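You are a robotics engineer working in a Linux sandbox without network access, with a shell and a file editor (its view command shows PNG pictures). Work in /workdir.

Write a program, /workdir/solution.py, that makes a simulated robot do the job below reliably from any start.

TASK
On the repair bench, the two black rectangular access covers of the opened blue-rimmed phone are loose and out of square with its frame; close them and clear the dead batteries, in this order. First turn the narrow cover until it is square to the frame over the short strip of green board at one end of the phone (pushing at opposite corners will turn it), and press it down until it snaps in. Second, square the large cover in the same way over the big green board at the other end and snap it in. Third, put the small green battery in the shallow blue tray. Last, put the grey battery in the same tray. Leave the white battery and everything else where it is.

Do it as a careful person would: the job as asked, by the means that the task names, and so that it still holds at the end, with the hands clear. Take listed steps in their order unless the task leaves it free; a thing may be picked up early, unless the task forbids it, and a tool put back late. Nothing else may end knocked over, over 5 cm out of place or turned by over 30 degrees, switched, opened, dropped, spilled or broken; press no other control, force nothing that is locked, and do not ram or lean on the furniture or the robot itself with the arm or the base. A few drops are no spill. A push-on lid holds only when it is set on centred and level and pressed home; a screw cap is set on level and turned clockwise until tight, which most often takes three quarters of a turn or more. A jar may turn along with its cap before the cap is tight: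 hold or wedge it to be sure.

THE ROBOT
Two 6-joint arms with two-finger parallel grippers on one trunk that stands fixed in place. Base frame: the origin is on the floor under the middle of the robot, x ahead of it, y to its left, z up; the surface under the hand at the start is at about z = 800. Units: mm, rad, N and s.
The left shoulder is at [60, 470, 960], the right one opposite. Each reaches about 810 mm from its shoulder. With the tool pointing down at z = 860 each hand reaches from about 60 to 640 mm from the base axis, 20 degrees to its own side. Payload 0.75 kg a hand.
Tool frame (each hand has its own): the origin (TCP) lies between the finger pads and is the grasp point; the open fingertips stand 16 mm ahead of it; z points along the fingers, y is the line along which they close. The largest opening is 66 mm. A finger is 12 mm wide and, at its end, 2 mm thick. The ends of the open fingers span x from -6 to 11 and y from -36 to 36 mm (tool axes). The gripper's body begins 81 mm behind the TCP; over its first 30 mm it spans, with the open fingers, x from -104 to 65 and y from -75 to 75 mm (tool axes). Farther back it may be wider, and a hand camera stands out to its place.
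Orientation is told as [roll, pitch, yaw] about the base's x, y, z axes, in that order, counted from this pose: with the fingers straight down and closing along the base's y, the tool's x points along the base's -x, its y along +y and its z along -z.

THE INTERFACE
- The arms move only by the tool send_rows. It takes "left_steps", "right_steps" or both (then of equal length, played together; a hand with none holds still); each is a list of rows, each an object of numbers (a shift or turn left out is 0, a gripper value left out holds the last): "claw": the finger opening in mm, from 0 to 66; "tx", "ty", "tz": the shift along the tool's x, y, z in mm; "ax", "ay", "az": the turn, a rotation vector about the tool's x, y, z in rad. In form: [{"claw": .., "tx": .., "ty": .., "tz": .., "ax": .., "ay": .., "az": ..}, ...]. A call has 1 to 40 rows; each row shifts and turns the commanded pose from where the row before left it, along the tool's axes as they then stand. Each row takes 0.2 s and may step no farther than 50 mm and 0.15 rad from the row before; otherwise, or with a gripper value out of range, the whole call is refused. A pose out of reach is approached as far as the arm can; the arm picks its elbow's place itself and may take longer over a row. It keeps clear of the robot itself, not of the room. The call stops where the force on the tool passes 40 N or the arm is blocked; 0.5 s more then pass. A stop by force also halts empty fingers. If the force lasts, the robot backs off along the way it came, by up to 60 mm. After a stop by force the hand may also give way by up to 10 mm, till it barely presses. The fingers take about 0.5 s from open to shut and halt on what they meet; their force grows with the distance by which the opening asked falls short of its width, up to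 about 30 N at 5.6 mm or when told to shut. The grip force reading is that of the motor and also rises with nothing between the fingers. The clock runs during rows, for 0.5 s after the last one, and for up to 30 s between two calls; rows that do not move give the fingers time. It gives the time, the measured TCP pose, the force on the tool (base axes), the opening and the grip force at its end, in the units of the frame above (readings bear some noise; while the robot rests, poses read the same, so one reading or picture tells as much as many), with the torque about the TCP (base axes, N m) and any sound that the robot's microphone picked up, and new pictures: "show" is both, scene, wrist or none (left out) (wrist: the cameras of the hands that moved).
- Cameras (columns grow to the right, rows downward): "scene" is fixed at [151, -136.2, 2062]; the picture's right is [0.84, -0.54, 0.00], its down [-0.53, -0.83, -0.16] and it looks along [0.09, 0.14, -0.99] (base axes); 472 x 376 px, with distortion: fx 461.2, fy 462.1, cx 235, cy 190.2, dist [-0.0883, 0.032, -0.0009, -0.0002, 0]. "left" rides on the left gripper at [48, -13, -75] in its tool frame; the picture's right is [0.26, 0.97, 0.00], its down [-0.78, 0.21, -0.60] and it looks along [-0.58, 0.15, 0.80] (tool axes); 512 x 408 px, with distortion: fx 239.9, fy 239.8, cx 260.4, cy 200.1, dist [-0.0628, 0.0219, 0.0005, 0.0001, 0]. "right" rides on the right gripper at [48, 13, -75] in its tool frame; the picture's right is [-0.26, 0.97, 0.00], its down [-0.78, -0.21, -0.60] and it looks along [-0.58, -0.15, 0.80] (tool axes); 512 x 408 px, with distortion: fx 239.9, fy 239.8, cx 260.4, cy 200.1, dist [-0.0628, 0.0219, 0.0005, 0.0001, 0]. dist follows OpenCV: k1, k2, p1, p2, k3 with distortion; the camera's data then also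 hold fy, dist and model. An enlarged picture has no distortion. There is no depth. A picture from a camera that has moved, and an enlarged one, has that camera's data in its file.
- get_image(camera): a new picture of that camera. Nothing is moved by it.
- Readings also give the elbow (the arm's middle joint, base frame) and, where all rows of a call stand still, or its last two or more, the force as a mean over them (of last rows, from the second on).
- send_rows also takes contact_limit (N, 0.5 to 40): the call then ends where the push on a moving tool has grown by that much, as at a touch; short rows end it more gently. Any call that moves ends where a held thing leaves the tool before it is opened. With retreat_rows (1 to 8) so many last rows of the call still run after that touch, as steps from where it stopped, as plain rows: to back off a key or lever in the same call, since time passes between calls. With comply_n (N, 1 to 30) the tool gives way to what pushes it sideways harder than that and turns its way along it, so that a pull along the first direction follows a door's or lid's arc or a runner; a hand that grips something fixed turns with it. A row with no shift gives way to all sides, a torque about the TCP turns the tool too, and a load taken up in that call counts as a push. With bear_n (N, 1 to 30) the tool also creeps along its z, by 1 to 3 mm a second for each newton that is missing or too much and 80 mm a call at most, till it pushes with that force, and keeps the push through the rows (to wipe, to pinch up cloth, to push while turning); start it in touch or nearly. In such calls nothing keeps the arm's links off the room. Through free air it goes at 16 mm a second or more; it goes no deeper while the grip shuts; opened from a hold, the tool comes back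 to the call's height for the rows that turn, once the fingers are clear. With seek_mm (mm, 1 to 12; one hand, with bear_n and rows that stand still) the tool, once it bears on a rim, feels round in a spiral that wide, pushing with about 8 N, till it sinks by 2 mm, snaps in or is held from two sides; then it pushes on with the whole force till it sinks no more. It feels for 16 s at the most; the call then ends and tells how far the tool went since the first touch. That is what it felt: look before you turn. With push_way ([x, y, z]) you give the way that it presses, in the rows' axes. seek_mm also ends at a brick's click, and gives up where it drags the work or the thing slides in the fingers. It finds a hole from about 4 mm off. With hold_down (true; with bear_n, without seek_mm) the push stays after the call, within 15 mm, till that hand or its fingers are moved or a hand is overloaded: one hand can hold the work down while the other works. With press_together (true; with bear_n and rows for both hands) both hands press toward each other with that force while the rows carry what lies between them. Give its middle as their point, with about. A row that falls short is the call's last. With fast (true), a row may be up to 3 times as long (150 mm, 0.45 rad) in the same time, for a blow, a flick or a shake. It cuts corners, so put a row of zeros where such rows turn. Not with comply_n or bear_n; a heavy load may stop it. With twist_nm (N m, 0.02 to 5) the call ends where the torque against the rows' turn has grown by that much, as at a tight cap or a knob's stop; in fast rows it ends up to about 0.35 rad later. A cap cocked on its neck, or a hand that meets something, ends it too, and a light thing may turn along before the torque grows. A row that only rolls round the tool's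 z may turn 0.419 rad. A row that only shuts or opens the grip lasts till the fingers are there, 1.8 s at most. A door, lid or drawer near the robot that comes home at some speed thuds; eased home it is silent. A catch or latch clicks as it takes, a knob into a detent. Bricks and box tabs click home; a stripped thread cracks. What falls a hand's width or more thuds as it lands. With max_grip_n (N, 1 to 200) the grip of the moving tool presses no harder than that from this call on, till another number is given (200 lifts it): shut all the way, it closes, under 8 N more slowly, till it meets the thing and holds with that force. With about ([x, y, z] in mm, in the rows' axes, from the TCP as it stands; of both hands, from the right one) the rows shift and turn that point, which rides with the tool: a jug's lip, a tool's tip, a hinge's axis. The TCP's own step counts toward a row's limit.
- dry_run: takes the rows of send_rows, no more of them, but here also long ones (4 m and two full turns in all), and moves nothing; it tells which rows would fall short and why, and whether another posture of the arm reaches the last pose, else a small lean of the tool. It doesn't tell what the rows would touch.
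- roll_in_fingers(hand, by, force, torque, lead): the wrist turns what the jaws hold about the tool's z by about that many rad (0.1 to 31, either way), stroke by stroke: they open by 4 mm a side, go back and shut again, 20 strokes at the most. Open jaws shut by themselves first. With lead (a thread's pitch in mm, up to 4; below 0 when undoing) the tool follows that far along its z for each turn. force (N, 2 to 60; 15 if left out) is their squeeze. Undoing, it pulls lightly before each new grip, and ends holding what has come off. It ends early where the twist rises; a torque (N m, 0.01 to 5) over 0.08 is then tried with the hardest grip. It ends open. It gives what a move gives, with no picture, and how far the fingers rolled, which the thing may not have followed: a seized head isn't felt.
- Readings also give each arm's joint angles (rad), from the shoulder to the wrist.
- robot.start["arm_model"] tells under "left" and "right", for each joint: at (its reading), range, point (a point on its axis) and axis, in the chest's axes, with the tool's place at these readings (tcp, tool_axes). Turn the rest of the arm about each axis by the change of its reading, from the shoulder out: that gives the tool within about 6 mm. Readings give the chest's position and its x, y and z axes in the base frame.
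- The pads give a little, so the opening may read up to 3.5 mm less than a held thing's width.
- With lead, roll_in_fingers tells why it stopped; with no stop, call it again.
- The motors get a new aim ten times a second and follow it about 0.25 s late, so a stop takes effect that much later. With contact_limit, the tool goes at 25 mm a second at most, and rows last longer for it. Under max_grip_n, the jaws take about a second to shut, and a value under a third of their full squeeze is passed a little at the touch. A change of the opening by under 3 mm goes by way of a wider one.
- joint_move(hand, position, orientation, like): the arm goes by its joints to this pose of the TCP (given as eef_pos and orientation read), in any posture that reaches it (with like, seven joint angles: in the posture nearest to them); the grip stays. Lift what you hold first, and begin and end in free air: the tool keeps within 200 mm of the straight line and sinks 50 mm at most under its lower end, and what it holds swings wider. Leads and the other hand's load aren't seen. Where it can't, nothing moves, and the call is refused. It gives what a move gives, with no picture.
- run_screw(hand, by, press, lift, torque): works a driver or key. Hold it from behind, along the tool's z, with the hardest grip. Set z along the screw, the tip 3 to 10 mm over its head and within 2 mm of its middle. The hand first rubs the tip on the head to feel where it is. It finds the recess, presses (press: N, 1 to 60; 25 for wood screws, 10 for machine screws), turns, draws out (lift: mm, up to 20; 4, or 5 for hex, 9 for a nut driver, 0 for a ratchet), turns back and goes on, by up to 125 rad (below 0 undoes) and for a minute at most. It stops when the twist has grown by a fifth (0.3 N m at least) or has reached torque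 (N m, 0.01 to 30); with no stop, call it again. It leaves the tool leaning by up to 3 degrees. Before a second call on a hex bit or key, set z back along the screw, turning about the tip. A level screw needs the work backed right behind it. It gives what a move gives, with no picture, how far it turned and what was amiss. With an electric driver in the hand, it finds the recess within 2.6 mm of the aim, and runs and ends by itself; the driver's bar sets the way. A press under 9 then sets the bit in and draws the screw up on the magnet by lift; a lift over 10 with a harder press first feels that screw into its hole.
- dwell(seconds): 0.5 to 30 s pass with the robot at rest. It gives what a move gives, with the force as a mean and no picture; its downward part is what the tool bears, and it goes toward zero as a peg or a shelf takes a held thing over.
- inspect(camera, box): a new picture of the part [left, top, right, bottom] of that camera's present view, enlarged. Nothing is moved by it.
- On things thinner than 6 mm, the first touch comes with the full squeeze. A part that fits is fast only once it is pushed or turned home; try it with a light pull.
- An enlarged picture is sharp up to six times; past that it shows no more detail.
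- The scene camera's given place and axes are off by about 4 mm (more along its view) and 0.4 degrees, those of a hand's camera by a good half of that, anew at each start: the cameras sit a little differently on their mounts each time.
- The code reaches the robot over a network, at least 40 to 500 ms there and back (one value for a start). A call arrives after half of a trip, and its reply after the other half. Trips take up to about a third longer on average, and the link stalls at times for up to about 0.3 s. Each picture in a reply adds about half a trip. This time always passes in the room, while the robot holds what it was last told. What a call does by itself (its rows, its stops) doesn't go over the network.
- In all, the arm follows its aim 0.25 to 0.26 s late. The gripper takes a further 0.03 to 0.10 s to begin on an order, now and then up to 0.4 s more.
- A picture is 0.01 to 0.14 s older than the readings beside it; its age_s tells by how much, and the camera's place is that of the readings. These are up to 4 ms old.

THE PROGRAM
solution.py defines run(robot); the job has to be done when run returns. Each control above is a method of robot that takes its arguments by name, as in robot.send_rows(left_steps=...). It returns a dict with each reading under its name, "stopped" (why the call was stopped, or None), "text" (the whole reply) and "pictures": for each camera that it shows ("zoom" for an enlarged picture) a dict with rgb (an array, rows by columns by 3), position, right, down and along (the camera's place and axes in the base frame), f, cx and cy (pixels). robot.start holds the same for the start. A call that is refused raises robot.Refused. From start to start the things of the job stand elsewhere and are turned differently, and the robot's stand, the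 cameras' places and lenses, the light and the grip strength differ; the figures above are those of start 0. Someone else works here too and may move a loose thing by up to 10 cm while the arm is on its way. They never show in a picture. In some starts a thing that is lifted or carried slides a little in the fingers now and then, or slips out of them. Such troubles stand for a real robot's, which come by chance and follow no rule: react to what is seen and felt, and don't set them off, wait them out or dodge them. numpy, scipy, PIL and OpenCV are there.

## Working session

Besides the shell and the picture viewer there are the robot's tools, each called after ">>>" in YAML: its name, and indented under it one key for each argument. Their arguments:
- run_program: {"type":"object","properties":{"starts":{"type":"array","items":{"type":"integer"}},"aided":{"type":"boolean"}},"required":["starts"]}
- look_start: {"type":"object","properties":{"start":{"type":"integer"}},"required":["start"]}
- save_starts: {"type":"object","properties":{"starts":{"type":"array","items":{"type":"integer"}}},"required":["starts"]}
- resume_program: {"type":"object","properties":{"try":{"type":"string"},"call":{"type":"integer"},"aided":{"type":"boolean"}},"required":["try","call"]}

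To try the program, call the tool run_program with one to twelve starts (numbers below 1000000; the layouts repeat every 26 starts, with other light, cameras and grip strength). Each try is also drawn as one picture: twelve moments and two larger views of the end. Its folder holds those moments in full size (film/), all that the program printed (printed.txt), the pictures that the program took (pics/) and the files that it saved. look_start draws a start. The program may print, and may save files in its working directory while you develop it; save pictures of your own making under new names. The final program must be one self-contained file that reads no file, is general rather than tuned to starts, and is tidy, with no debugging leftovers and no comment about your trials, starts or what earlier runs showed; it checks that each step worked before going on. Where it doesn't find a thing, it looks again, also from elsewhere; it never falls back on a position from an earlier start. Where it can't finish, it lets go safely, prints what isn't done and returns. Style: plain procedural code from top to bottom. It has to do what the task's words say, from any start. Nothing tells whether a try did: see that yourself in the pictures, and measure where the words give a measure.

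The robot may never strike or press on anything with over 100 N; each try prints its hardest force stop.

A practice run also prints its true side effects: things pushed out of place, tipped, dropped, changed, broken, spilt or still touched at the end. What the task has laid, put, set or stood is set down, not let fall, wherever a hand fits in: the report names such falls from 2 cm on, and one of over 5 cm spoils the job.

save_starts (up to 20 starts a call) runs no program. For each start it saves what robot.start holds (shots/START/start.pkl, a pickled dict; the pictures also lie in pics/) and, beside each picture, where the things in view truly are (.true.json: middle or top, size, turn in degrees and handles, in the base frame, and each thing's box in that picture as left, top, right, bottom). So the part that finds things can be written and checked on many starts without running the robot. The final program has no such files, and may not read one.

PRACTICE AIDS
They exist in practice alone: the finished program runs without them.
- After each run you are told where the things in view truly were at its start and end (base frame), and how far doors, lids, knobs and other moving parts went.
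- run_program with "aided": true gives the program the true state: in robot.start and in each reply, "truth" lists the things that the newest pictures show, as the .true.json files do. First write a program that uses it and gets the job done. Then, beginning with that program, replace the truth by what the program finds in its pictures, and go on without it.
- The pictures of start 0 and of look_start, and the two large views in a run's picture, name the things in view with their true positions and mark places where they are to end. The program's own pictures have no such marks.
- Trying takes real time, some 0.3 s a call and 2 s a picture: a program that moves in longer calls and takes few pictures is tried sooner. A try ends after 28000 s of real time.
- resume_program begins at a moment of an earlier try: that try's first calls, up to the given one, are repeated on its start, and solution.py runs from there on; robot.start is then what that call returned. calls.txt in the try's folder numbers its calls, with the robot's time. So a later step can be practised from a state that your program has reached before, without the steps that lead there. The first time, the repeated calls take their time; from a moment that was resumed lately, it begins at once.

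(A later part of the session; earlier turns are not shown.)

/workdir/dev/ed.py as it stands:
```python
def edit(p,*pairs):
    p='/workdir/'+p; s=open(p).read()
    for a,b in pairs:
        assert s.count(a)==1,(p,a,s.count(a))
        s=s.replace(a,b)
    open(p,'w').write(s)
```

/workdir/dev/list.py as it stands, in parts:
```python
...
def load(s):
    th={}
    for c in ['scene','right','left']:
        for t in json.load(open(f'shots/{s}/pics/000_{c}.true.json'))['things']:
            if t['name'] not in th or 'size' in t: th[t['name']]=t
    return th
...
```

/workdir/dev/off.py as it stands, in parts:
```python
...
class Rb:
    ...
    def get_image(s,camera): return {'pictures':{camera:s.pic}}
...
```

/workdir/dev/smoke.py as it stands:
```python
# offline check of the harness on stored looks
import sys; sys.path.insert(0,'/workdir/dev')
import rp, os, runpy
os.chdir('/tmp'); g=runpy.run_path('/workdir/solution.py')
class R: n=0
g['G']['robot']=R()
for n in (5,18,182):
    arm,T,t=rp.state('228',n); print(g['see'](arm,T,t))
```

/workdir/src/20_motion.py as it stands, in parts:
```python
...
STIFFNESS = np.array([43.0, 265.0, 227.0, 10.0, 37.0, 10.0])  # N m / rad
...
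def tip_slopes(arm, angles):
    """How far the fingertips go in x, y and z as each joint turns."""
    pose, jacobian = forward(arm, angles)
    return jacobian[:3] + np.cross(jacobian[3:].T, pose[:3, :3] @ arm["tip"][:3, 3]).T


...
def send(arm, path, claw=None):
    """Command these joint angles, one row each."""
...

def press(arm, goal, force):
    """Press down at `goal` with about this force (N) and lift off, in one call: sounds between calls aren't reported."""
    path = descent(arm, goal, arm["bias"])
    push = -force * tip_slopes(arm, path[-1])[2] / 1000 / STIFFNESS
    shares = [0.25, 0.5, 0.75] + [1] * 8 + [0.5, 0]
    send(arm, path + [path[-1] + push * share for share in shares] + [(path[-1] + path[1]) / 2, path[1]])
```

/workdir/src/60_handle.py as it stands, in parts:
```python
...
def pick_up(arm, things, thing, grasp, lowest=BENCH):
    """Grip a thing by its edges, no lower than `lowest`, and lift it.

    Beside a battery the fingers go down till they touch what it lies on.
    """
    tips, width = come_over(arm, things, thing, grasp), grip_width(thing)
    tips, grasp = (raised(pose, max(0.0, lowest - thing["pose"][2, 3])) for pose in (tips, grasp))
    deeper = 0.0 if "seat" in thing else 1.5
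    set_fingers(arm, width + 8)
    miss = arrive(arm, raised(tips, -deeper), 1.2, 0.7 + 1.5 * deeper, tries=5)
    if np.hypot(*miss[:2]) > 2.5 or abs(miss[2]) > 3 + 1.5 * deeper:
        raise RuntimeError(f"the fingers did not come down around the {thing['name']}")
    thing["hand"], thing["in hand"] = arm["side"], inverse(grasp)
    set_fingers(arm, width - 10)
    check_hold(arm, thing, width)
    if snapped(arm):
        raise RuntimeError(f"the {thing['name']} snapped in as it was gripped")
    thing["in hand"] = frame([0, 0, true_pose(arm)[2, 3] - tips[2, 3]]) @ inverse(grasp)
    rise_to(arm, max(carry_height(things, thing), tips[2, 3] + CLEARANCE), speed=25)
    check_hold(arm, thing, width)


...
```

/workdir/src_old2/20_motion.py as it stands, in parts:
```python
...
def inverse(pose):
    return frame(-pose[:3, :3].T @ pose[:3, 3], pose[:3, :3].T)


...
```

View /workdir/dev/m.png

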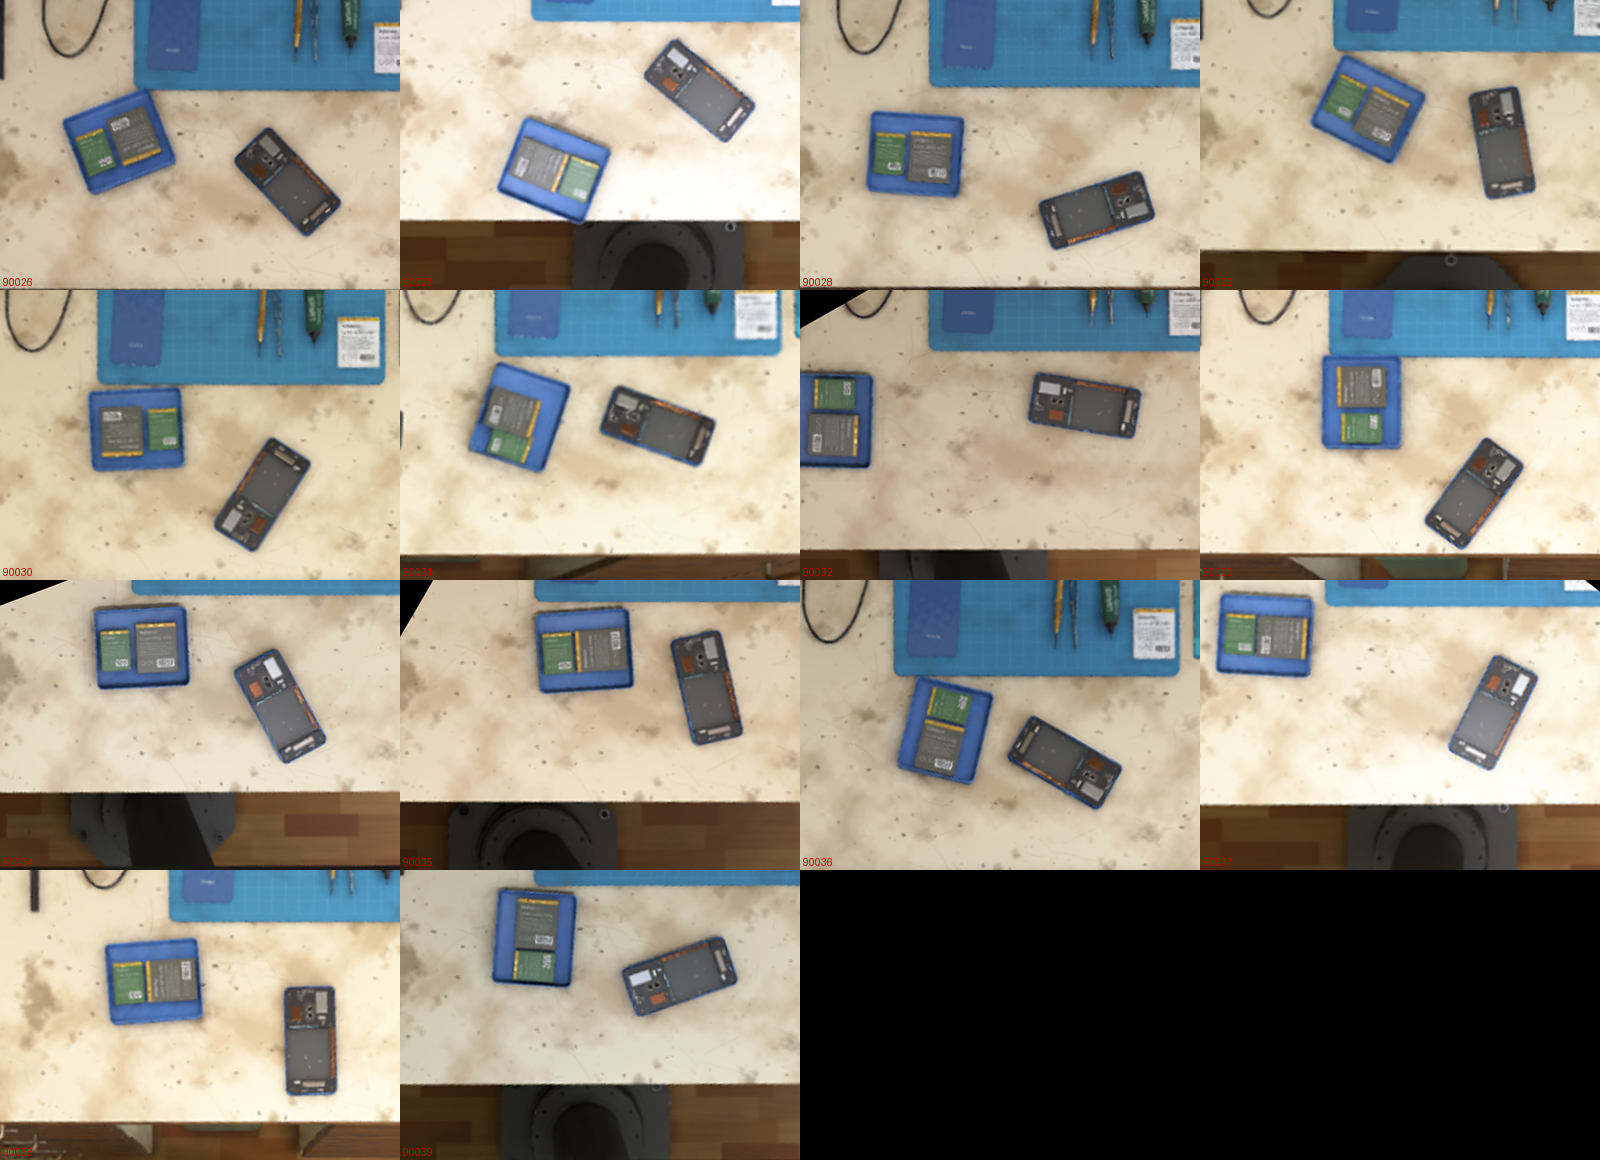

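```bash
cd /workdir; cat > dev/ld.py <<'E'
import glob,pickle,os,numpy as np
out=[]
for d in sorted(glob.glob('runs/0[45]*')):
    if not os.path.exists(d+'/rec.pkl'): continue
    try: R=pickle.load(open(d+'/rec.pkl','rb'))
    except Exception: continue
    for i,(n,k,rep) in enumerate(R):
        if n!='send_rows': continue
        side='left' if 'left_steps' in k else 'right'; rows=k[side+'_steps']
        if len(rows)==4 and abs(rows[0].get('claw',0)-51)<.2 or len(rows)==4 and abs(rows[0].get('claw',0)-50)<.2:
            p=R[i-1][2]; pos=np.array(rep[side+'_eef_pos']); r=np.hypot(pos[0]-60,abs(pos[1])-470) if (pos[1]>0)==(side=='left') else np.hypot(pos[0]-60,abs(pos[1])+470)
            out.append((round(r),rows[0]['claw'],p[side+'_contact_force'],rep[side+'_contact_force'],round(pos[2]-p[side+'_eef_pos'][2],1),d[5:].replace('_start',':'),i+1))
out.sort()
for lo,hi in ((0,310),(310,350),(350,400),(400,450),(450,500),(500,700)):
    s=[o for o in out if lo<=o[0]<hi]
    if s: print(lo,hi,len(s),'before z',np.percentile([o[2][2] for o in s],[5,50,95,100]).round(),'after z',np.percentile([o[3][2] for o in s],[5,50,95,100]).round(),'norm',np.percentile([np.linalg.norm(o[3]) for o in s],[50,95,100]).round(),'dz',np.percentile([o[4] for o in s],[5,50,95]).round(1))
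for o in out[:16]: print(o)
E
python3 dev/ld.py
```

```text
0 310 4 before z [13. 16. 27. 29.] after z [18. 19. 28. 30.] norm [20. 28. 30.] dz [-0.3 -0.2 -0.1]
310 350 21 before z [ 9. 33. 39. 39.] after z [-2.  5. 20. 27.] norm [10. 20. 27.] dz [-0.4 -0.1  0.2]
350 400 28 before z [ 8. 13. 19. 22.] after z [ 8. 13. 20. 25.] norm [14. 20. 25.] dz [-0.5 -0.1  0. ]
400 450 29 before z [ 6. 12. 18. 20.] after z [ 8. 11. 18. 23.] norm [13. 20. 24.] dz [-0.4 -0.1  0.3]
450 500 44 before z [ 5. 10. 17. 18.] after z [ 6. 10. 16. 22.] norm [11. 18. 22.] dz [-0.5 -0.1  0.1]
500 700 53 before z [ 4. 10. 16. 19.] after z [ 4. 10. 14. 16.] norm [12. 25. 35.] dz [-0.5 -0.1  0.1]
(283, 51.0, [-4.6, 4.3, 16.3], [-4.8, 3.1, 19.0], np.float64(-0.1), '048:440', 122)
(283, 51.0, [3.2, -0.8, 12.6], [1.5, 1.0, 19.3], np.float64(-0.3), '059:414', 112)
(285, 51.0, [1.8, -3.5, 15.5], [-2.0, 1.3, 17.9], np.float64(-0.1), '048:434', 124)
(289, 51.0, [1.7, -1.3, 29.3], [-0.9, -0.4, 29.5], np.float64(-0.2), '059:434', 133)
(324, 51.0, [2.0, -2.3, 14.6], [-1.7, 2.9, 15.7], np.float64(-0.2), '050:458', 94)
(327, 51.0, [-1.3, 0.7, 37.4], [-1.1, 0.7, -1.6], np.float64(0.2), '048:435', 247)
(327, 51.0, [0.7, 0.9, 8.7], [1.7, 0.3, 16.9], np.float64(-0.3), '046:432', 152)
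(327, 51.0, [1.0, -1.6, 39.1], [2.7, -1.9, -1.5], np.float64(0.0), '048:435', 207)
(327, 51.0, [2.8, -1.4, 14.3], [-0.1, 1.4, 15.9], np.float64(-0.1), '059:432', 148)
(328, 51.0, [-1.1, 2.3, 37.0], [-1.7, 0.6, 0.0], np.float64(0.2), '048:435', 227)
(329, 51.0, [-0.1, 0.6, 35.7], [-7.5, 6.1, 0.6], np.float64(-0.1), '048:435', 167)
(330, 51.0, [-3.7, 3.8, 34.5], [-1.4, 1.0, -0.9], np.float64(0.1), '048:435', 187)
(331, 51.0, [-3.9, 1.6, 38.1], [-1.8, 0.6, -0.3], np.float64(0.2), '048:435', 147)
(331, 51.0, [-0.3, -0.7, 38.6], [-2.1, 1.7, 2.6], np.float64(0.1), '048:435', 127)
(332, 51.0, [-0.1, 1.5, 35.4], [-4.3, 3.1, 0.0], np.float64(-0.2), '048:435', 107)
(332, 51.0, [3.5, -0.4, 13.7], [-2.2, 2.5, 12.4], np.float64(0.1), '049:461', 133)
```

```bash
cd /workdir; cat > dev/nocov.py <<'E'
def close_cover(arms,things,cover): pass
E
dev/mk dev/nocov.py; python3 - <<'E'
import pickle,numpy as np
for d,a,b in (('059_start434',124,135),('059_start414',104,114),('048_start440',114,124)):
    R=pickle.load(open(f'runs/{d}/rec.pkl','rb')); print(d)
    for i in range(a,b):
        n,k,r=R[i]
        if n=='send_rows': print(' ',i+1,list(k)[0][:4],len(list(k.values())[0]),r['left_eef_pos'],r['left_contact_force'],r['left_grip_width'],r['left_joint angles'])
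E
```

```text
059_start434
  125 left 9 [287.4, 288.0, 856.9] [8.9, -7.9, -1.8] 64.9 [0.648, 0.019, 0.0, 2.292, 0.056, 0.81, 1.018]
  127 left 4 [286.5, 293.8, 826.8] [1.5, -2.3, 7.2] 64.9 [0.644, 0.082, 0.0, 2.351, 0.042, 0.67, 1.023]
  129 left 4 [286.3, 294.4, 826.2] [0.1, -2.2, 7.2] 64.9 [0.642, 0.084, 0.0, 2.351, 0.042, 0.668, 1.023]
  130 left 9 [288.2, 292.7, 816.0] [-4.0, 6.2, 30.2] 64.9 [0.644, 0.117, 0.0, 2.356, 0.042, 0.625, 1.03]
  131 left 9 [289.6, 292.7, 815.9] [-0.9, 1.7, 28.7] 65.7 [0.641, 0.119, 0.0, 2.353, 0.042, 0.623, 1.025]
  132 left 9 [290.6, 293.2, 816.2] [1.7, -1.3, 29.3] 65.8 [0.637, 0.119, 0.0, 2.354, 0.044, 0.621, 1.014]
  133 left 4 [290.1, 294.4, 816.0] [-0.9, -0.4, 29.5] 60.1 [0.635, 0.117, 0.0, 2.356, 0.042, 0.621, 1.016]
  134 left 6 [286.9, 294.4, 834.3] [0.4, 1.7, -11.8] 60.0 [0.642, 0.058, 0.0, 2.349, 0.038, 0.689, 1.026]
  135 left 2 [287.5, 293.8, 837.9] [7.2, -3.0, -10.1] 60.0 [0.642, 0.045, 0.0, 2.349, 0.038, 0.695, 1.026]
059_start414
  106 left 4 [292.9, 306.8, 832.4] [2.6, -1.5, 8.4] 64.7 [0.628, 0.056, 0.0, 2.36, -0.038, 0.682, 0.923]
  108 left 4 [292.1, 307.1, 831.1] [1.8, -0.2, 6.9] 64.7 [0.63, 0.058, 0.0, 2.363, -0.038, 0.679, 0.927]
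  109 left 9 [291.5, 304.8, 816.2] [2.1, -1.5, 15.2] 64.8 [0.634, 0.105, 0.0, 2.374, -0.033, 0.618, 0.925]
  110 left 9 [293.2, 306.1, 816.4] [2.2, -1.4, 13.5] 64.8 [0.623, 0.105, 0.0, 2.374, -0.026, 0.614, 0.908]
  111 left 9 [292.4, 305.8, 816.2] [3.2, -0.8, 12.6] 64.8 [0.627, 0.105, 0.0, 2.374, -0.026, 0.618, 0.909]
  112 left 4 [292.0, 307.9, 815.9] [1.5, 1.0, 19.3] 60.1 [0.623, 0.105, 0.0, 2.375, -0.033, 0.621, 0.911]
  113 left 7 [289.6, 304.9, 834.9] [-0.7, 1.2, -13.2] 59.8 [0.632, 0.047, 0.0, 2.356, -0.017, 0.702, 0.89]
  114 left 18 [429.6, 82.2, 834.7] [-15.5, 18.3, 0.7] 59.8 [0.82, 0.745, 0.0, 1.185, -0.03, 1.173, 0.572]
048_start440
  115 left 21 [293.9, 303.0, 859.4] [11.7, -9.9, -2.8] 64.8 [0.642, -0.002, 0.0, 2.309, -0.044, 0.803, 0.935]
  117 left 4 [293.1, 306.6, 831.5] [2.5, -3.3, 7.7] 64.8 [0.628, 0.061, 0.0, 2.356, -0.035, 0.684, 0.922]
  119 left 4 [292.8, 306.9, 830.9] [1.1, -1.5, 7.0] 64.8 [0.627, 0.061, 0.0, 2.358, -0.035, 0.682, 0.922]
  120 left 9 [292.5, 305.0, 816.0] [7.0, -4.7, 20.6] 65.5 [0.635, 0.108, 0.0, 2.37, -0.042, 0.621, 0.937]
  121 left 9 [290.9, 306.2, 815.9] [-4.6, 4.3, 16.3] 65.4 [0.632, 0.106, 0.0, 2.374, -0.037, 0.623, 0.927]
  122 left 4 [291.0, 306.2, 815.8] [-4.8, 3.1, 19.0] 60.1 [0.632, 0.106, 0.0, 2.374, -0.038, 0.623, 0.927]
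  123 left 6 [289.4, 305.3, 837.0] [-1.5, 0.1, -12.2] 60.1 [0.635, 0.042, 0.0, 2.356, -0.026, 0.707, 0.915]
  124 left 16 [386.3, 90.9, 836.2] [-12.7, 15.3, -0.2] 60.1 [0.874, 0.63, 0.0, 1.395, -0.038, 1.089, 0.63]
```

>>> run_program:
  starts: [90030,90036]
  aided: true

```text
start 90030: the program ran to its end; ended at 92 s after 49 calls; force stops 0; side effects: none; picture: runs/063_start90030/film.png
truly, at the start (base frame, mm): blue opened phone middle [329.0, -80.0, 804.0], turned 57.0 degrees; old green battery middle [303.0, 84.0, 802.0], turned -99.0 degrees; shallow blue tray middle [421.0, 104.0, 806.0], turned -177.0 degrees; worn grey battery middle [290.0, 298.0, 802.0], turned 114.0 degrees; board cover middle [292.0, -37.0, 809.0], turned 123.0 degrees; speaker cover middle [370.0, -106.0, 806.0], turned 23.0 degrees; long tweezers middle [589.0, -103.0, 807.0], turned -88.0 degrees; brass precision screwdriver middle [585.0, -79.0, 809.0], turned -94.0 degrees; new white battery middle [550.0, -220.0, 806.0], turned -90.0 degrees; full glue tube middle [598.0, -155.0, 812.0], turned -90.0 degrees; work board middle [615.0, -50.0, 802.0], turned -90.0 degrees; blue back cover middle [595.0, 100.0, 805.0], turned -93.0 degrees
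truly, at the end (base frame, mm): blue opened phone middle [329.0, -80.0, 804.0], turned 57.0 degrees; old green battery middle [422.0, 67.0, 806.0], turned -88.0 degrees; shallow blue tray middle [420.0, 107.0, 806.0], turned -177.0 degrees; worn grey battery middle [419.0, 127.0, 806.0], turned 92.0 degrees; red probe lead middle [448.0, 609.0, 802.0]; black probe lead middle [476.0, 610.0, 802.0]; silver phone middle [590.0, -405.0, 804.0], turned -87.0 degrees; board brush middle [570.0, 355.0, 807.0], turned -90.0 degrees; replacement display middle [590.0, -315.0, 801.0], turned -90.0 degrees; blue cleaning cloth middle [594.0, -518.0, 801.0]; new white battery middle [550.0, -220.0, 806.0], turned -90.0 degrees; tool drawer middle [387.0, 511.0, 669.0], slid to 0.0 (shut 0.0, open 340.0); speaker cover middle [370.0, -106.0, 806.0], turned 23.0 degrees; iron cord middle [657.0, 253.0, 807.0]; full glue tube middle [598.0, -155.0, 812.0], turned -90.0 degrees; board cover middle [292.0, -37.0, 809.0], turned 123.0 degrees
truly, parts that move: tare key slides from 0 (shut) to 2 (open) mm: -0 at the start, -0 to -0 on the way, -0 at the end; tool drawer slides from 0 (shut) to 340 (open) mm: 0 at the start, 0 to 0 on the way, 0 at the end
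All done.

start 90036: the program ran to its end; ended at 93 s after 50 calls; force stops 0; side effects: none; picture: runs/063_start90036/film.png
truly, at the start (base frame, mm): blue opened phone middle [364.0, -90.0, 804.0], turned 149.0 degrees; old green battery middle [245.0, 93.0, 802.0], turned -75.0 degrees; shallow blue tray middle [408.0, 92.0, 806.0], turned -104.0 degrees; worn grey battery middle [289.0, 310.0, 802.0], turned -74.0 degrees; speaker cover middle [388.0, -48.0, 806.0], turned 115.0 degrees; board cover middle [322.0, -128.0, 809.0], turned -145.0 degrees; long tweezers middle [589.0, -103.0, 807.0], turned -88.0 degrees; brass precision screwdriver middle [585.0, -79.0, 809.0], turned -94.0 degrees; new white battery middle [550.0, -220.0, 806.0], turned -90.0 degrees; full glue tube middle [598.0, -155.0, 812.0], turned -90.0 degrees; work board middle [615.0, -50.0, 802.0], turned -90.0 degrees; board brush middle [570.0, 355.0, 807.0], turned -90.0 degrees; blue back cover middle [595.0, 100.0, 805.0], turned -93.0 degrees; red probe lead middle [448.0, 609.0, 802.0]; black probe lead middle [476.0, 610.0, 802.0]; iron cord middle [657.0, 253.0, 807.0]
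truly, at the end (base frame, mm): blue opened phone middle [364.0, -90.0, 804.0], turned 149.0 degrees; old green battery middle [444.0, 84.0, 806.0], turned -14.0 degrees; shallow blue tray middle [408.0, 92.0, 806.0], turned -104.0 degrees; worn grey battery middle [385.0, 99.0, 806.0], turned -104.0 degrees; red probe lead middle [448.0, 609.0, 802.0]; board brush middle [570.0, 355.0, 807.0], turned -90.0 degrees; silver phone middle [590.0, -405.0, 804.0], turned -87.0 degrees; blue cleaning cloth middle [594.0, -518.0, 801.0]; replacement display middle [590.0, -315.0, 801.0], turned -90.0 degrees; new white battery middle [550.0, -220.0, 806.0], turned -90.0 degrees; board cover middle [322.0, -128.0, 809.0], turned -145.0 degrees; tool drawer middle [387.0, 511.0, 669.0], slid to 0.0 (shut 0.0, open 340.0); iron cord middle [657.0, 253.0, 807.0]; full glue tube middle [598.0, -155.0, 812.0], turned -90.0 degrees; speaker cover middle [388.0, -48.0, 806.0], turned 115.0 degrees; gold phone chassis middle [720.0, 445.0, 803.0], turned -90.0 degrees
truly, parts that move: tool drawer slides from 0 (shut) to 340 (open) mm: 0 at the start, 0 to 0 on the way, 0 at the end; display drawer slides from 0 (shut) to 340 (open) mm: 0 at the start, 0 to 0 on the way, 0 at the end
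All done.
```

```bash
cd /workdir; cp dev/final_v2.py solution.py; cat > dev/pk.py <<'E'
import pickle,numpy as np,sys
for d in sys.argv[1:]:
    R=pickle.load(open(f'runs/{d}/rec.pkl','rb')); print(d)
    for j,(n,k,r) in enumerate(R):
        rows=k.get('left_steps',[])
        if len(rows)==4 and 49.5<rows[0].get('claw',0)<51.5:
            for i in range(j-7,j+1):
                n,k,r=R[i]
                if n=='send_rows': print(' ',i+1,len(list(k.values())[0]),r['left_eef_pos'],r['left_contact_force'],r['left_grip_width'])
E
python3 dev/pk.py 063_start90030 063_start90036; for s in 90030 90036; do E='s/x/x/' W=150 dev/lg $s | grep -E "arrive|^ [0-9]+ l  ?z81|moves"; done
```

```text
063_start90030
  8 18 [295.4, 72.2, 861.7] [10.0, -15.9, -3.0] 66.0
  10 5 [294.7, 71.7, 831.1] [3.1, -2.2, 5.7] 66.0
  12 4 [294.5, 72.1, 830.4] [1.3, -1.9, 5.3] 66.0
  13 9 [296.2, 73.0, 816.7] [2.4, -3.6, 10.5] 66.0
  14 4 [295.9, 72.8, 816.7] [1.0, -1.0, 9.8] 58.9
  31 9 [289.2, 288.1, 860.7] [9.8, -8.9, -4.0] 64.8
  33 5 [290.4, 294.0, 830.2] [2.0, -1.6, 6.8] 64.8
  35 4 [290.1, 294.5, 829.5] [0.7, 0.3, 6.6] 64.8
  36 9 [290.5, 293.1, 816.7] [1.3, -0.9, 18.8] 65.2
  37 9 [291.3, 293.0, 816.7] [2.7, -0.5, 17.3] 65.2
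  38 4 [290.2, 295.3, 816.1] [-3.0, 5.1, 20.7] 60.0
063_start90036
  10 5 [243.1, 80.6, 829.6] [2.8, -3.8, 6.6] 65.9
  12 4 [242.9, 80.8, 828.7] [2.5, -2.6, 6.4] 65.9
  13 9 [243.7, 81.6, 815.1] [3.4, -4.4, 14.5] 65.9
  14 9 [243.4, 82.0, 815.1] [4.0, -7.3, 15.2] 65.9
  15 9 [243.2, 81.6, 815.2] [3.1, -4.5, 16.4] 65.9
  16 9 [243.3, 80.2, 815.3] [1.6, -0.8, 13.5] 65.8
  17 4 [241.5, 79.4, 815.2] [2.5, -6.5, 15.2] 58.8
  32 21 [292.0, 305.3, 859.6] [11.6, -9.3, -3.9] 64.9
  34 5 [292.1, 306.4, 830.0] [1.5, -2.6, 7.8] 64.9
  36 4 [291.8, 306.9, 829.6] [0.9, -2.6, 6.9] 64.9
  37 9 [293.2, 305.9, 816.2] [2.2, -0.4, 13.5] 65.2
  38 4 [293.0, 307.3, 815.8] [1.7, -1.3, 18.7] 60.1
 11 l z815.1 green 1.00/1/0.09 [297.2 72.2 800 0 0 -100.4] err [1.4 1.9 0.5] 
 arrive x1 b [0 0 0] [0.1 1 1.7] z799.0 [0.3 -0.1 0.4]
 arrive x1 b [0.2 0.1 -0.2] [-0.5 -0.3 0.7] z810.1 [-0.2 0.3 -0.3]
 arrive x1 b [0.2 -0.1 0 ] [-0.2 0.8 -0.7] z810.1 [0.3 0.2 -0.1]
 34 l z814.8 grey 0.99/1/0.05 [290.9 293.5 800 0 0 113.1] err [2 2.5 2 ] 
 arrive x2 b [0.2 -0.1 0 ] [0 -1 2.3] z799.0 [-0.2 -0.1 0.1]
 arrive x1 b [0.1 0 0.1] [0.4 -0.5 -0.4] z810.2 [-0.1 0 0.2]
moves [-0.5 0 0.3] [0.8 1.2 0.7]
 11 l z815.7 green 1.00/1/0.09 [242 83.8 800 0 0 -76.4] err [0.2 -0.2 1.8] 
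 arrive x4 b [0 0 0] [0.5 -0.3 2.4] z799.0 [0.1 -0.3 0 ]
 arrive x1 b [0.1 -0.1 0.1] [-0.4 0.4 -0.2] z810.7 [0.2 0 0 ]
 35 l z815.2 grey 0.98/1/0.05 [289.8 304.8 800 0 0 -74.9] err [-0.6 0.4 2.4] 
 arrive x1 b [0.1 -0.1 0.1] [1 -0.3 2.4] z799.0 [0 -0.4 0.2]
 arrive x2 b [-0.2 -0.7 -0.2] [0.1 0.6 0.5] z810.4 [0.1 0.2 -0.1]
moves [-0.3 0.5 -0.2] [1 1.1 0.9]
```

```bash
cd /workdir; cat > solution.py <<'E'
def run(robot):
    s = robot.start
    print({k: s[k] for k in s if k.startswith("left_")})
    robot.get_image(camera="left")
    r = robot.send_rows(left_steps=[{"claw": 51.0}] * 4)
    print(r["stopped"], {k: r[k] for k in r if k.startswith("left_")})
E
```

```text
(no output)
```

>>> resume_program:
  try: "061_start90030"
  call: 101

```text
start 90030: the program ran to its end; ended at 182 s after 2 calls; force stops 0; side effects: worn battery is still touched; picture: runs/064_start90030/film.png
truly, at the start (base frame, mm): blue opened phone middle [329.0, -80.0, 804.0], turned 57.0 degrees; old green battery middle [303.0, 84.0, 802.0], turned -99.0 degrees; shallow blue tray middle [421.0, 104.0, 806.0], turned -177.0 degrees; worn grey battery middle [290.0, 298.0, 802.0], turned 114.0 degrees; board cover middle [292.0, -37.0, 809.0], turned 123.0 degrees; speaker cover middle [370.0, -106.0, 806.0], turned 23.0 degrees; long tweezers middle [589.0, -103.0, 807.0], turned -88.0 degrees; brass precision screwdriver middle [585.0, -79.0, 809.0], turned -94.0 degrees; new white battery middle [550.0, -220.0, 806.0], turned -90.0 degrees; full glue tube middle [598.0, -155.0, 812.0], turned -90.0 degrees; work board middle [615.0, -50.0, 802.0], turned -90.0 degrees; blue back cover middle [595.0, 100.0, 805.0], turned -93.0 degrees
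truly, at the end (base frame, mm): blue opened phone middle [329.0, -80.0, 804.0], turned 57.0 degrees; old green battery middle [423.0, 64.0, 806.0], turned -88.0 degrees; shallow blue tray middle [421.0, 103.0, 806.0], turned -177.0 degrees; worn grey battery middle [290.0, 299.0, 802.0], turned 114.0 degrees; tool drawer middle [387.0, 511.0, 669.0], slid to 0.0 (shut 0.0, open 340.0); board brush middle [570.0, 355.0, 807.0], turned -90.0 degrees; silver phone middle [590.0, -405.0, 804.0], turned -87.0 degrees; red probe lead middle [448.0, 609.0, 802.0]; board cover middle [289.0, -55.0, 805.0], turned 57.0 degrees; black probe lead middle [476.0, 610.0, 802.0]; replacement display middle [590.0, -315.0, 801.0], turned -90.0 degrees; blue cleaning cloth middle [594.0, -518.0, 801.0]; blue back cover middle [595.0, 100.0, 805.0], turned -93.0 degrees; iron cord middle [657.0, 253.0, 807.0]; new white battery middle [550.0, -220.0, 806.0], turned -90.0 degrees; speaker cover middle [384.0, -116.0, 805.0], turned 57.0 degrees
truly, parts that move: tare key slides from 0 (shut) to 2 (open) mm: -0 at the start, -0 to -0 on the way, -0 at the end; tool drawer slides from 0 (shut) to 340 (open) mm: 0 at the start, 0 to 0 on the way, 0 at the end
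{'left_eef_pos': [291.4, 293.7, 816.4], 'left_orientation': [-0.054, -0.014, 0.41], 'left_contact_force': [4.7, -2.2, 19.8], 'left_moment': [0.99, 1.04, 0.15], 'left_grip_width': 65.5, 'left_grip_force': 1.9, 'left_joint angles': [0.641, 0.115, 0.0, 2.356, 0.028, 0.616, 1.028], 'left_elbow': [135.7, 413.6, 1251.0]}
None {'left_eef_pos': [290.6, 295.1, 816.2], 'left_orientation': [-0.054, -0.017, 0.407], 'left_contact_force': [2.9, 1.3, 21.5], 'left_mean force': [2.84, 0.08, 21.93], 'left_moment': [1.04, 1.05, 0.06], 'left_grip_width': 60.1, 'left_grip_force': 28.7, 'left_joint angles': [0.641, 0.112, 0.0, 2.363, 0.023, 0.613, 1.028], 'left_elbow': [134.9, 415.5, 1253.6]}
```

>>> resume_program:
  try: "062_start90036"
  call: 109

```text
start 90036: the program ran to its end; ended at 204 s after 2 calls; force stops 0; side effects: worn battery is still touched; picture: runs/065_start90036/film.png
truly, at the start (base frame, mm): blue opened phone middle [364.0, -90.0, 804.0], turned 149.0 degrees; old green battery middle [245.0, 93.0, 802.0], turned -75.0 degrees; shallow blue tray middle [408.0, 92.0, 806.0], turned -104.0 degrees; worn grey battery middle [289.0, 310.0, 802.0], turned -74.0 degrees; speaker cover middle [388.0, -48.0, 806.0], turned 115.0 degrees; board cover middle [322.0, -128.0, 809.0], turned -145.0 degrees; long tweezers middle [589.0, -103.0, 807.0], turned -88.0 degrees; brass precision screwdriver middle [585.0, -79.0, 809.0], turned -94.0 degrees; new white battery middle [550.0, -220.0, 806.0], turned -90.0 degrees; full glue tube middle [598.0, -155.0, 812.0], turned -90.0 degrees; work board middle [615.0, -50.0, 802.0], turned -90.0 degrees; board brush middle [570.0, 355.0, 807.0], turned -90.0 degrees; blue back cover middle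 [595.0, 100.0, 805.0], turned -93.0 degrees; red probe lead middle [448.0, 609.0, 802.0]; black probe lead middle [476.0, 610.0, 802.0]; iron cord middle [657.0, 253.0, 807.0]
truly, at the end (base frame, mm): blue opened phone middle [362.0, -92.0, 804.0], turned 149.0 degrees; old green battery middle [444.0, 81.0, 806.0], turned -14.0 degrees; shallow blue tray middle [408.0, 88.0, 806.0], turned -104.0 degrees; worn grey battery middle [289.0, 312.0, 802.0], turned -74.0 degrees; tool drawer middle [387.0, 511.0, 669.0], slid to 0.0 (shut 0.0, open 340.0); board brush middle [570.0, 355.0, 807.0], turned -90.0 degrees; red probe lead middle [448.0, 609.0, 802.0]; silver phone middle [590.0, -405.0, 804.0], turned -87.0 degrees; black probe lead middle [476.0, 610.0, 802.0]; blue cleaning cloth middle [594.0, -518.0, 801.0]; replacement display middle [590.0, -315.0, 801.0], turned -90.0 degrees; speaker cover middle [396.0, -35.0, 805.0], turned 149.0 degrees; iron cord middle [657.0, 253.0, 807.0]; blue back cover middle [595.0, 100.0, 805.0], turned -93.0 degrees; new white battery middle [550.0, -220.0, 806.0], turned -90.0 degrees; board cover middle [338.0, -132.0, 806.0], turned 149.0 degrees
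truly, parts that move: tool drawer slides from 0 (shut) to 340 (open) mm: 0 at the start, 0 to 0 on the way, 0 at the end
{'left_eef_pos': [292.4, 305.2, 816.1], 'left_orientation': [-0.024, -0.04, 0.269], 'left_contact_force': [-2.2, 0.8, 20.9], 'left_moment': [0.78, 0.82, 0.19], 'left_grip_width': 65.2, 'left_grip_force': 1.1, 'left_joint angles': [0.628, 0.106, 0.0, 2.372, -0.024, 0.62, 0.916], 'left_elbow': [132.7, 416.3, 1253.4]}
None {'left_eef_pos': [291.6, 307.3, 815.8], 'left_orientation': [-0.016, -0.043, 0.265], 'left_contact_force': [-0.7, 4.2, 24.2], 'left_mean force': [-0.64, 3.86, 24.54], 'left_moment': [0.22, 0.88, 0.08], 'left_grip_width': 60.2, 'left_grip_force': 25.4, 'left_joint angles': [0.63, 0.106, 0.0, 2.374, -0.04, 0.625, 0.927], 'left_elbow': [132.7, 416.3, 1253.4]}
```

```bash
cd /workdir; python3 - <<'E'
import sys; sys.path.insert(0,'dev')
from ed import edit
edit('src/20_motion.py',
('''def press(arm, goal, force):''','''def push_for(arm, angles, force):
    """What has to be added to the joints' command for the fingertips to push down with this force (N)."""
    return -force * tip_slopes(arm, angles)[2] / 1000 / STIFFNESS


def ease_off(arm):
    """Take back what the fingertips bear down with beyond a light touch."""
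    if arm["load"] > 15:
        send(arm, [arm["aim"] - push_for(arm, arm["aim"], arm["load"] - 10)] * 2)


def press(arm, goal, force):'''),
("    push = -force * tip_slopes(arm, path[-1])[2] / 1000 / STIFFNESS\n","    push = push_for(arm, path[-1], force)\n"))
edit('src/60_handle.py',
('''    thing["hand"], thing["in hand"] = arm["side"], inverse(grasp)
''','''    ease_off(arm)
    thing["hand"], thing["in hand"] = arm["side"], inverse(grasp)
'''))
E
dev/mk dev/nocov.py; python3 dev/smoke.py | tail -2; python3 -c "print([s for s in range(80020,80130) if s%26 in (18,24)])"
```

```text
True
True
[80020, 80026, 80046, 80052, 80072, 80078, 80098, 80104, 80124]
```

>>> run_program:
  starts: [80020,80026,80046,80052,80072,80078]
  aided: true

```text
start 80020: the program ran to its end; ended at 108 s after 56 calls; force stops 0; side effects: none; picture: runs/066_start80020/film.png
truly, at the start (base frame, mm): blue opened phone middle [329.0, -80.0, 804.0], turned 57.0 degrees; old green battery middle [303.0, 84.0, 802.0], turned -99.0 degrees; shallow blue tray middle [421.0, 104.0, 806.0], turned -177.0 degrees; worn grey battery middle [290.0, 298.0, 802.0], turned 114.0 degrees; board cover middle [292.0, -37.0, 809.0], turned 123.0 degrees; speaker cover middle [370.0, -106.0, 806.0], turned 23.0 degrees; board brush middle [570.0, 355.0, 807.0], turned -90.0 degrees; iron cord middle [657.0, 253.0, 807.0]; red probe lead middle [448.0, 609.0, 802.0]; black probe lead middle [476.0, 610.0, 802.0]; blue back cover middle [595.0, 100.0, 805.0], turned -93.0 degrees; long tweezers middle [589.0, -103.0, 807.0], turned -88.0 degrees; brass precision screwdriver middle [585.0, -79.0, 809.0], turned -94.0 degrees; gold phone chassis middle [720.0, 445.0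, 803.0], turned -90.0 degrees; work board middle [615.0, -50.0, 802.0], turned -90.0 degrees; new white battery middle [550.0, -220.0, 806.0], turned -90.0 degrees
truly, at the end (base frame, mm): blue opened phone middle [329.0, -80.0, 804.0], turned 57.0 degrees; old green battery middle [424.0, 65.0, 806.0], turned -88.0 degrees; shallow blue tray middle [425.0, 103.0, 806.0], turned -177.0 degrees; worn grey battery middle [424.0, 125.0, 806.0], turned 93.0 degrees; red probe lead middle [448.0, 609.0, 802.0]; black probe lead middle [476.0, 610.0, 802.0]; board brush middle [570.0, 355.0, 807.0], turned -90.0 degrees; silver phone middle [590.0, -405.0, 804.0], turned -87.0 degrees; replacement display middle [590.0, -315.0, 801.0], turned -90.0 degrees; blue cleaning cloth middle [594.0, -518.0, 801.0]; new white battery middle [550.0, -220.0, 806.0], turned -90.0 degrees; tool drawer middle [387.0, 511.0, 669.0], slid to 0.0 (shut 0.0, open 340.0); speaker cover middle [370.0, -106.0, 806.0], turned 23.0 degrees; iron cord middle [657.0, 253.0, 807.0]; red probe middle [691.0, 545.0, 805.0], turned 90.0 degrees; black probe middle [691.0, 575.0, 805.0], turned 90.0 degrees
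truly, parts that move: tool drawer slides from 0 (shut) to 340 (open) mm: 0 at the start, 0 to 0 on the way, 0 at the end; tare key slides from 0 (shut) to 2 (open) mm: -0 at the start, -0 to -0 on the way, -0 at the end
All done.

start 80026: the program ran to its end; ended at 95 s after 52 calls; force stops 0; side effects: none; picture: runs/066_start80026/film.png
truly, at the start (base frame, mm): blue opened phone middle [364.0, -90.0, 804.0], turned 149.0 degrees; old green battery middle [245.0, 93.0, 802.0], turned -75.0 degrees; shallow blue tray middle [408.0, 92.0, 806.0], turned -104.0 degrees; worn grey battery middle [289.0, 310.0, 802.0], turned -74.0 degrees; speaker cover middle [388.0, -48.0, 806.0], turned 115.0 degrees; board cover middle [322.0, -128.0, 809.0], turned -145.0 degrees; board brush middle [570.0, 355.0, 807.0], turned -90.0 degrees; red probe lead middle [448.0, 609.0, 802.0]; black probe lead middle [476.0, 610.0, 802.0]; iron cord middle [657.0, 253.0, 807.0]; long tweezers middle [589.0, -103.0, 807.0], turned -88.0 degrees; tool drawer middle [387.0, 511.0, 669.0], slid to 0.0 (shut 0.0, open 340.0); brass precision screwdriver middle [585.0, -79.0, 809.0], turned -94.0 degrees; red probe middle [691.0, 545.0, 805.0], turned 90.0 degrees; blue back cover middle [595.0, 100.0, 805.0], turned -93.0 degrees; gold phone chassis middle [720.0, 445.0, 803.0], turned -90.0 degrees
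truly, at the end (base frame, mm): blue opened phone middle [364.0, -90.0, 804.0], turned 149.0 degrees; old green battery middle [443.0, 84.0, 806.0], turned -14.0 degrees; shallow blue tray middle [408.0, 92.0, 806.0], turned -104.0 degrees; worn grey battery middle [385.0, 98.0, 806.0], turned -104.0 degrees; board brush middle [570.0, 355.0, 807.0], turned -90.0 degrees; silver phone middle [590.0, -405.0, 804.0], turned -87.0 degrees; blue cleaning cloth middle [594.0, -518.0, 801.0]; replacement display middle [590.0, -315.0, 801.0], turned -90.0 degrees; new white battery middle [550.0, -220.0, 806.0], turned -90.0 degrees; board cover middle [322.0, -128.0, 809.0], turned -145.0 degrees; tool drawer middle [387.0, 511.0, 669.0], slid to 0.0 (shut 0.0, open 340.0); iron cord middle [657.0, 253.0, 807.0]; full glue tube middle [598.0, -155.0, 812.0], turned -90.0 degrees; speaker cover middle [388.0, -48.0, 806.0], turned 115.0 degrees; gold phone chassis middle [720.0, 445.0, 803.0], turned -90.0 degrees; parcel scale middle [650.0, -650.0, 810.0], turned -90.0 degrees
truly, parts that move: tool drawer slides from 0 (shut) to 340 (open) mm: 0 at the start, 0 to 0 on the way, 0 at the end
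All done.

start 80046: the program ran to its end; ended at 90 s after 50 calls; force stops 0; side effects: none; picture: runs/066_start80046/film.png
truly, at the start (base frame, mm): blue opened phone middle [329.0, -80.0, 804.0], turned 57.0 degrees; old green battery middle [303.0, 84.0, 802.0], turned -99.0 degrees; shallow blue tray middle [421.0, 104.0, 806.0], turned -177.0 degrees; worn grey battery middle [290.0, 298.0, 802.0], turned 114.0 degrees; board cover middle [292.0, -37.0, 809.0], turned 123.0 degrees; speaker cover middle [370.0, -106.0, 806.0], turned 23.0 degrees; long tweezers middle [589.0, -103.0, 807.0], turned -88.0 degrees; brass precision screwdriver middle [585.0, -79.0, 809.0], turned -94.0 degrees; new white battery middle [550.0, -220.0, 806.0], turned -90.0 degrees; work board middle [615.0, -50.0, 802.0], turned -90.0 degrees; blue back cover middle [595.0, 100.0, 805.0], turned -93.0 degrees; full glue tube middle [598.0, -155.0, 812.0], turned -90.0 degrees; board brush middle [570.0, 355.0, 807.0], turned -90.0 degrees
truly, at the end (base frame, mm): blue opened phone middle [329.0, -80.0, 804.0], turned 57.0 degrees; old green battery middle [423.0, 65.0, 806.0], turned -87.0 degrees; shallow blue tray middle [421.0, 103.0, 806.0], turned -177.0 degrees; worn grey battery middle [419.0, 125.0, 806.0], turned 92.0 degrees; red probe lead middle [448.0, 609.0, 802.0]; board brush middle [570.0, 355.0, 807.0], turned -90.0 degrees; silver phone middle [590.0, -405.0, 804.0], turned -87.0 degrees; replacement display middle [590.0, -315.0, 801.0], turned -90.0 degrees; blue cleaning cloth middle [594.0, -518.0, 801.0]; new white battery middle [550.0, -220.0, 806.0], turned -90.0 degrees; speaker cover middle [370.0, -106.0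, 806.0], turned 23.0 degrees; iron cord middle [657.0, 253.0, 807.0]; red probe middle [691.0, 545.0, 805.0], turned 90.0 degrees; black probe middle [691.0, 575.0, 805.0], turned 90.0 degrees; full glue tube middle [598.0, -155.0, 812.0], turned -90.0 degrees; gold phone chassis middle [720.0, 445.0, 803.0], turned -90.0 degrees
truly, parts that move: tare key slides from 0 (shut) to 2 (open) mm: -0 at the start, -0 to -0 on the way, -0 at the end
All done.

start 80052: the program ran to its end; ended at 96 s after 53 calls; force stops 0; side effects: none; picture: runs/066_start80052/film.png
truly, at the start (base frame, mm): blue opened phone middle [364.0, -90.0, 804.0], turned 149.0 degrees; old green battery middle [245.0, 93.0, 802.0], turned -75.0 degrees; shallow blue tray middle [408.0, 92.0, 806.0], turned -104.0 degrees; worn grey battery middle [289.0, 310.0, 802.0], turned -74.0 degrees; speaker cover middle [388.0, -48.0, 806.0], turned 115.0 degrees; board cover middle [322.0, -128.0, 809.0], turned -145.0 degrees; long tweezers middle [589.0, -103.0, 807.0], turned -88.0 degrees; brass precision screwdriver middle [585.0, -79.0, 809.0], turned -94.0 degrees; board brush middle [570.0, 355.0, 807.0], turned -90.0 degrees; new white battery middle [550.0, -220.0, 806.0], turned -90.0 degrees; full glue tube middle [598.0, -155.0, 812.0], turned -90.0 degrees; work board middle [615.0, -50.0, 802.0], turned -90.0 degrees; blue back cover middle [595.0, 100.0, 805.0], turned -93.0 degrees; iron cord middle [657.0, 253.0, 807.0]; red probe lead middle [448.0, 609.0, 802.0]; orange opening pick middle [699.0, -107.0, 804.0], turned -70.0 degrees
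truly, at the end (base frame, mm): blue opened phone middle [364.0, -90.0, 804.0], turned 149.0 degrees; old green battery middle [371.0, 100.0, 806.0], turned -14.0 degrees; shallow blue tray middle [408.0, 92.0, 806.0], turned -104.0 degrees; worn grey battery middle [431.0, 87.0, 806.0], turned -103.0 degrees; red probe lead middle [448.0, 609.0, 802.0]; black probe lead middle [476.0, 610.0, 802.0]; board brush middle [570.0, 355.0, 807.0], turned -90.0 degrees; silver phone middle [590.0, -405.0, 804.0], turned -87.0 degrees; blue cleaning cloth middle [594.0, -518.0, 801.0]; replacement display middle [590.0, -315.0, 801.0], turned -90.0 degrees; new white battery middle [550.0, -220.0, 806.0], turned -90.0 degrees; board cover middle [322.0, -128.0, 809.0], turned -145.0 degrees; tool drawer middle [387.0, 511.0, 669.0], slid to 0.0 (shut 0.0, open 340.0); iron cord middle [657.0, 253.0, 807.0]; red probe middle [691.0, 545.0, 805.0], turned 90.0 degrees; full glue tube middle [598.0, -155.0, 812.0], turned -90.0 degrees
truly, parts that move: tool drawer slides from 0 (shut) to 340 (open) mm: 0 at the start, 0 to 0 on the way, 0 at the end
All done.

start 80072: the program ran to its end; ended at 97 s after 49 calls; force stops 0; side effects: none; picture: runs/066_start80072/film.png
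truly, at the start (base frame, mm): blue opened phone middle [329.0, -80.0, 804.0], turned 57.0 degrees; old green battery middle [303.0, 84.0, 802.0], turned -99.0 degrees; shallow blue tray middle [421.0, 104.0, 806.0], turned -177.0 degrees; worn grey battery middle [290.0, 298.0, 802.0], turned 114.0 degrees; speaker cover middle [370.0, -106.0, 806.0], turned 23.0 degrees; board cover middle [292.0, -37.0, 809.0], turned 123.0 degrees; long tweezers middle [589.0, -103.0, 807.0], turned -88.0 degrees; brass precision screwdriver middle [585.0, -79.0, 809.0], turned -94.0 degrees; new white battery middle [550.0, -220.0, 806.0], turned -90.0 degrees; full glue tube middle [598.0, -155.0, 812.0], turned -90.0 degrees; work board middle [615.0, -50.0, 802.0], turned -90.0 degrees; blue back cover middle [595.0, 100.0, 805.0], turned -93.0 degrees; replacement display middle [590.0, -315.0, 801.0], turned -90.0 degrees; orange opening pick middle [699.0, -107.0, 804.0], turned -70.0 degrees; rubber band middle [710.0, -55.0, 805.0]; rubber band middle [710.0, 10.0, 805.0]
truly, at the end (base frame, mm): blue opened phone middle [329.0, -80.0, 804.0], turned 57.0 degrees; old green battery middle [423.0, 64.0, 806.0], turned -88.0 degrees; shallow blue tray middle [421.0, 101.0, 806.0], turned -177.0 degrees; worn grey battery middle [419.0, 125.0, 806.0], turned 92.0 degrees; red probe lead middle [448.0, 609.0, 802.0]; board brush middle [570.0, 355.0, 807.0], turned -90.0 degrees; silver phone middle [590.0, -405.0, 804.0], turned -87.0 degrees; replacement display middle [590.0, -315.0, 801.0], turned -90.0 degrees; blue cleaning cloth middle [594.0, -518.0, 801.0]; new white battery middle [550.0, -220.0, 806.0], turned -90.0 degrees; tool drawer middle [387.0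, 511.0, 669.0], slid to 0.0 (shut 0.0, open 340.0); speaker cover middle [370.0, -106.0, 806.0], turned 23.0 degrees; iron cord middle [657.0, 253.0, 807.0]; red probe middle [690.0, 545.0, 805.0], turned 90.0 degrees; black probe middle [690.0, 575.0, 805.0], turned 90.0 degrees; full glue tube middle [598.0, -155.0, 812.0], turned -90.0 degrees
truly, parts that move: tool drawer slides from 0 (shut) to 340 (open) mm: 0 at the start, 0 to 0 on the way, 0 at the end
All done.

start 80078: the program ran to its end; ended at 91 s after 52 calls; force stops 0; side effects: none; picture: runs/066_start80078/film.png
truly, at the start (base frame, mm): blue opened phone middle [364.0, -90.0, 804.0], turned 149.0 degrees; old green battery middle [245.0, 93.0, 802.0], turned -75.0 degrees; shallow blue tray middle [408.0, 92.0, 806.0], turned -104.0 degrees; worn grey battery middle [289.0, 310.0, 802.0], turned -74.0 degrees; speaker cover middle [388.0, -48.0, 806.0], turned 115.0 degrees; board cover middle [322.0, -128.0, 809.0], turned -145.0 degrees; board brush middle [570.0, 355.0, 807.0], turned -90.0 degrees; blue back cover middle [595.0, 100.0, 805.0], turned -93.0 degrees; long tweezers middle [589.0, -103.0, 807.0], turned -88.0 degrees; iron cord middle [657.0, 253.0, 807.0]; brass precision screwdriver middle [585.0, -79.0, 809.0], turned -94.0 degrees; work board middle [615.0, -50.0, 802.0], turned -90.0 degrees; new white battery middle [550.0, -220.0, 806.0], turned -90.0 degrees; full glue tube middle [598.0, -155.0, 812.0], turned -90.0 degrees
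truly, at the end (base frame, mm): blue opened phone middle [364.0, -90.0, 804.0], turned 149.0 degrees; old green battery middle [444.0, 82.0, 806.0], turned -14.0 degrees; shallow blue tray middle [408.0, 92.0, 806.0], turned -104.0 degrees; worn grey battery middle [384.0, 99.0, 806.0], turned -104.0 degrees; red probe lead middle [448.0, 609.0, 802.0]; black probe lead middle [476.0, 610.0, 802.0]; board brush middle [570.0, 355.0, 807.0], turned -90.0 degrees; silver phone middle [590.0, -405.0, 804.0], turned -87.0 degrees; replacement display middle [590.0, -315.0, 801.0], turned -90.0 degrees; blue cleaning cloth middle [594.0, -518.0, 801.0]; board cover middle [322.0, -128.0, 809.0], turned -145.0 degrees; new white battery middle [550.0, -220.0, 806.0], turned -90.0 degrees; tool drawer middle [387.0, 511.0, 669.0], slid to 0.0 (shut 0.0, open 340.0); iron cord middle [657.0, 253.0, 807.0]; red probe middle [691.0, 545.0, 805.0], turned 90.0 degrees; full glue tube middle [598.0, -155.0, 812.0], turned -90.0 degrees
truly, parts that move: tool drawer slides from 0 (shut) to 340 (open) mm: 0 at the start, 0 to 0 on the way, 0 at the end
All done.
```

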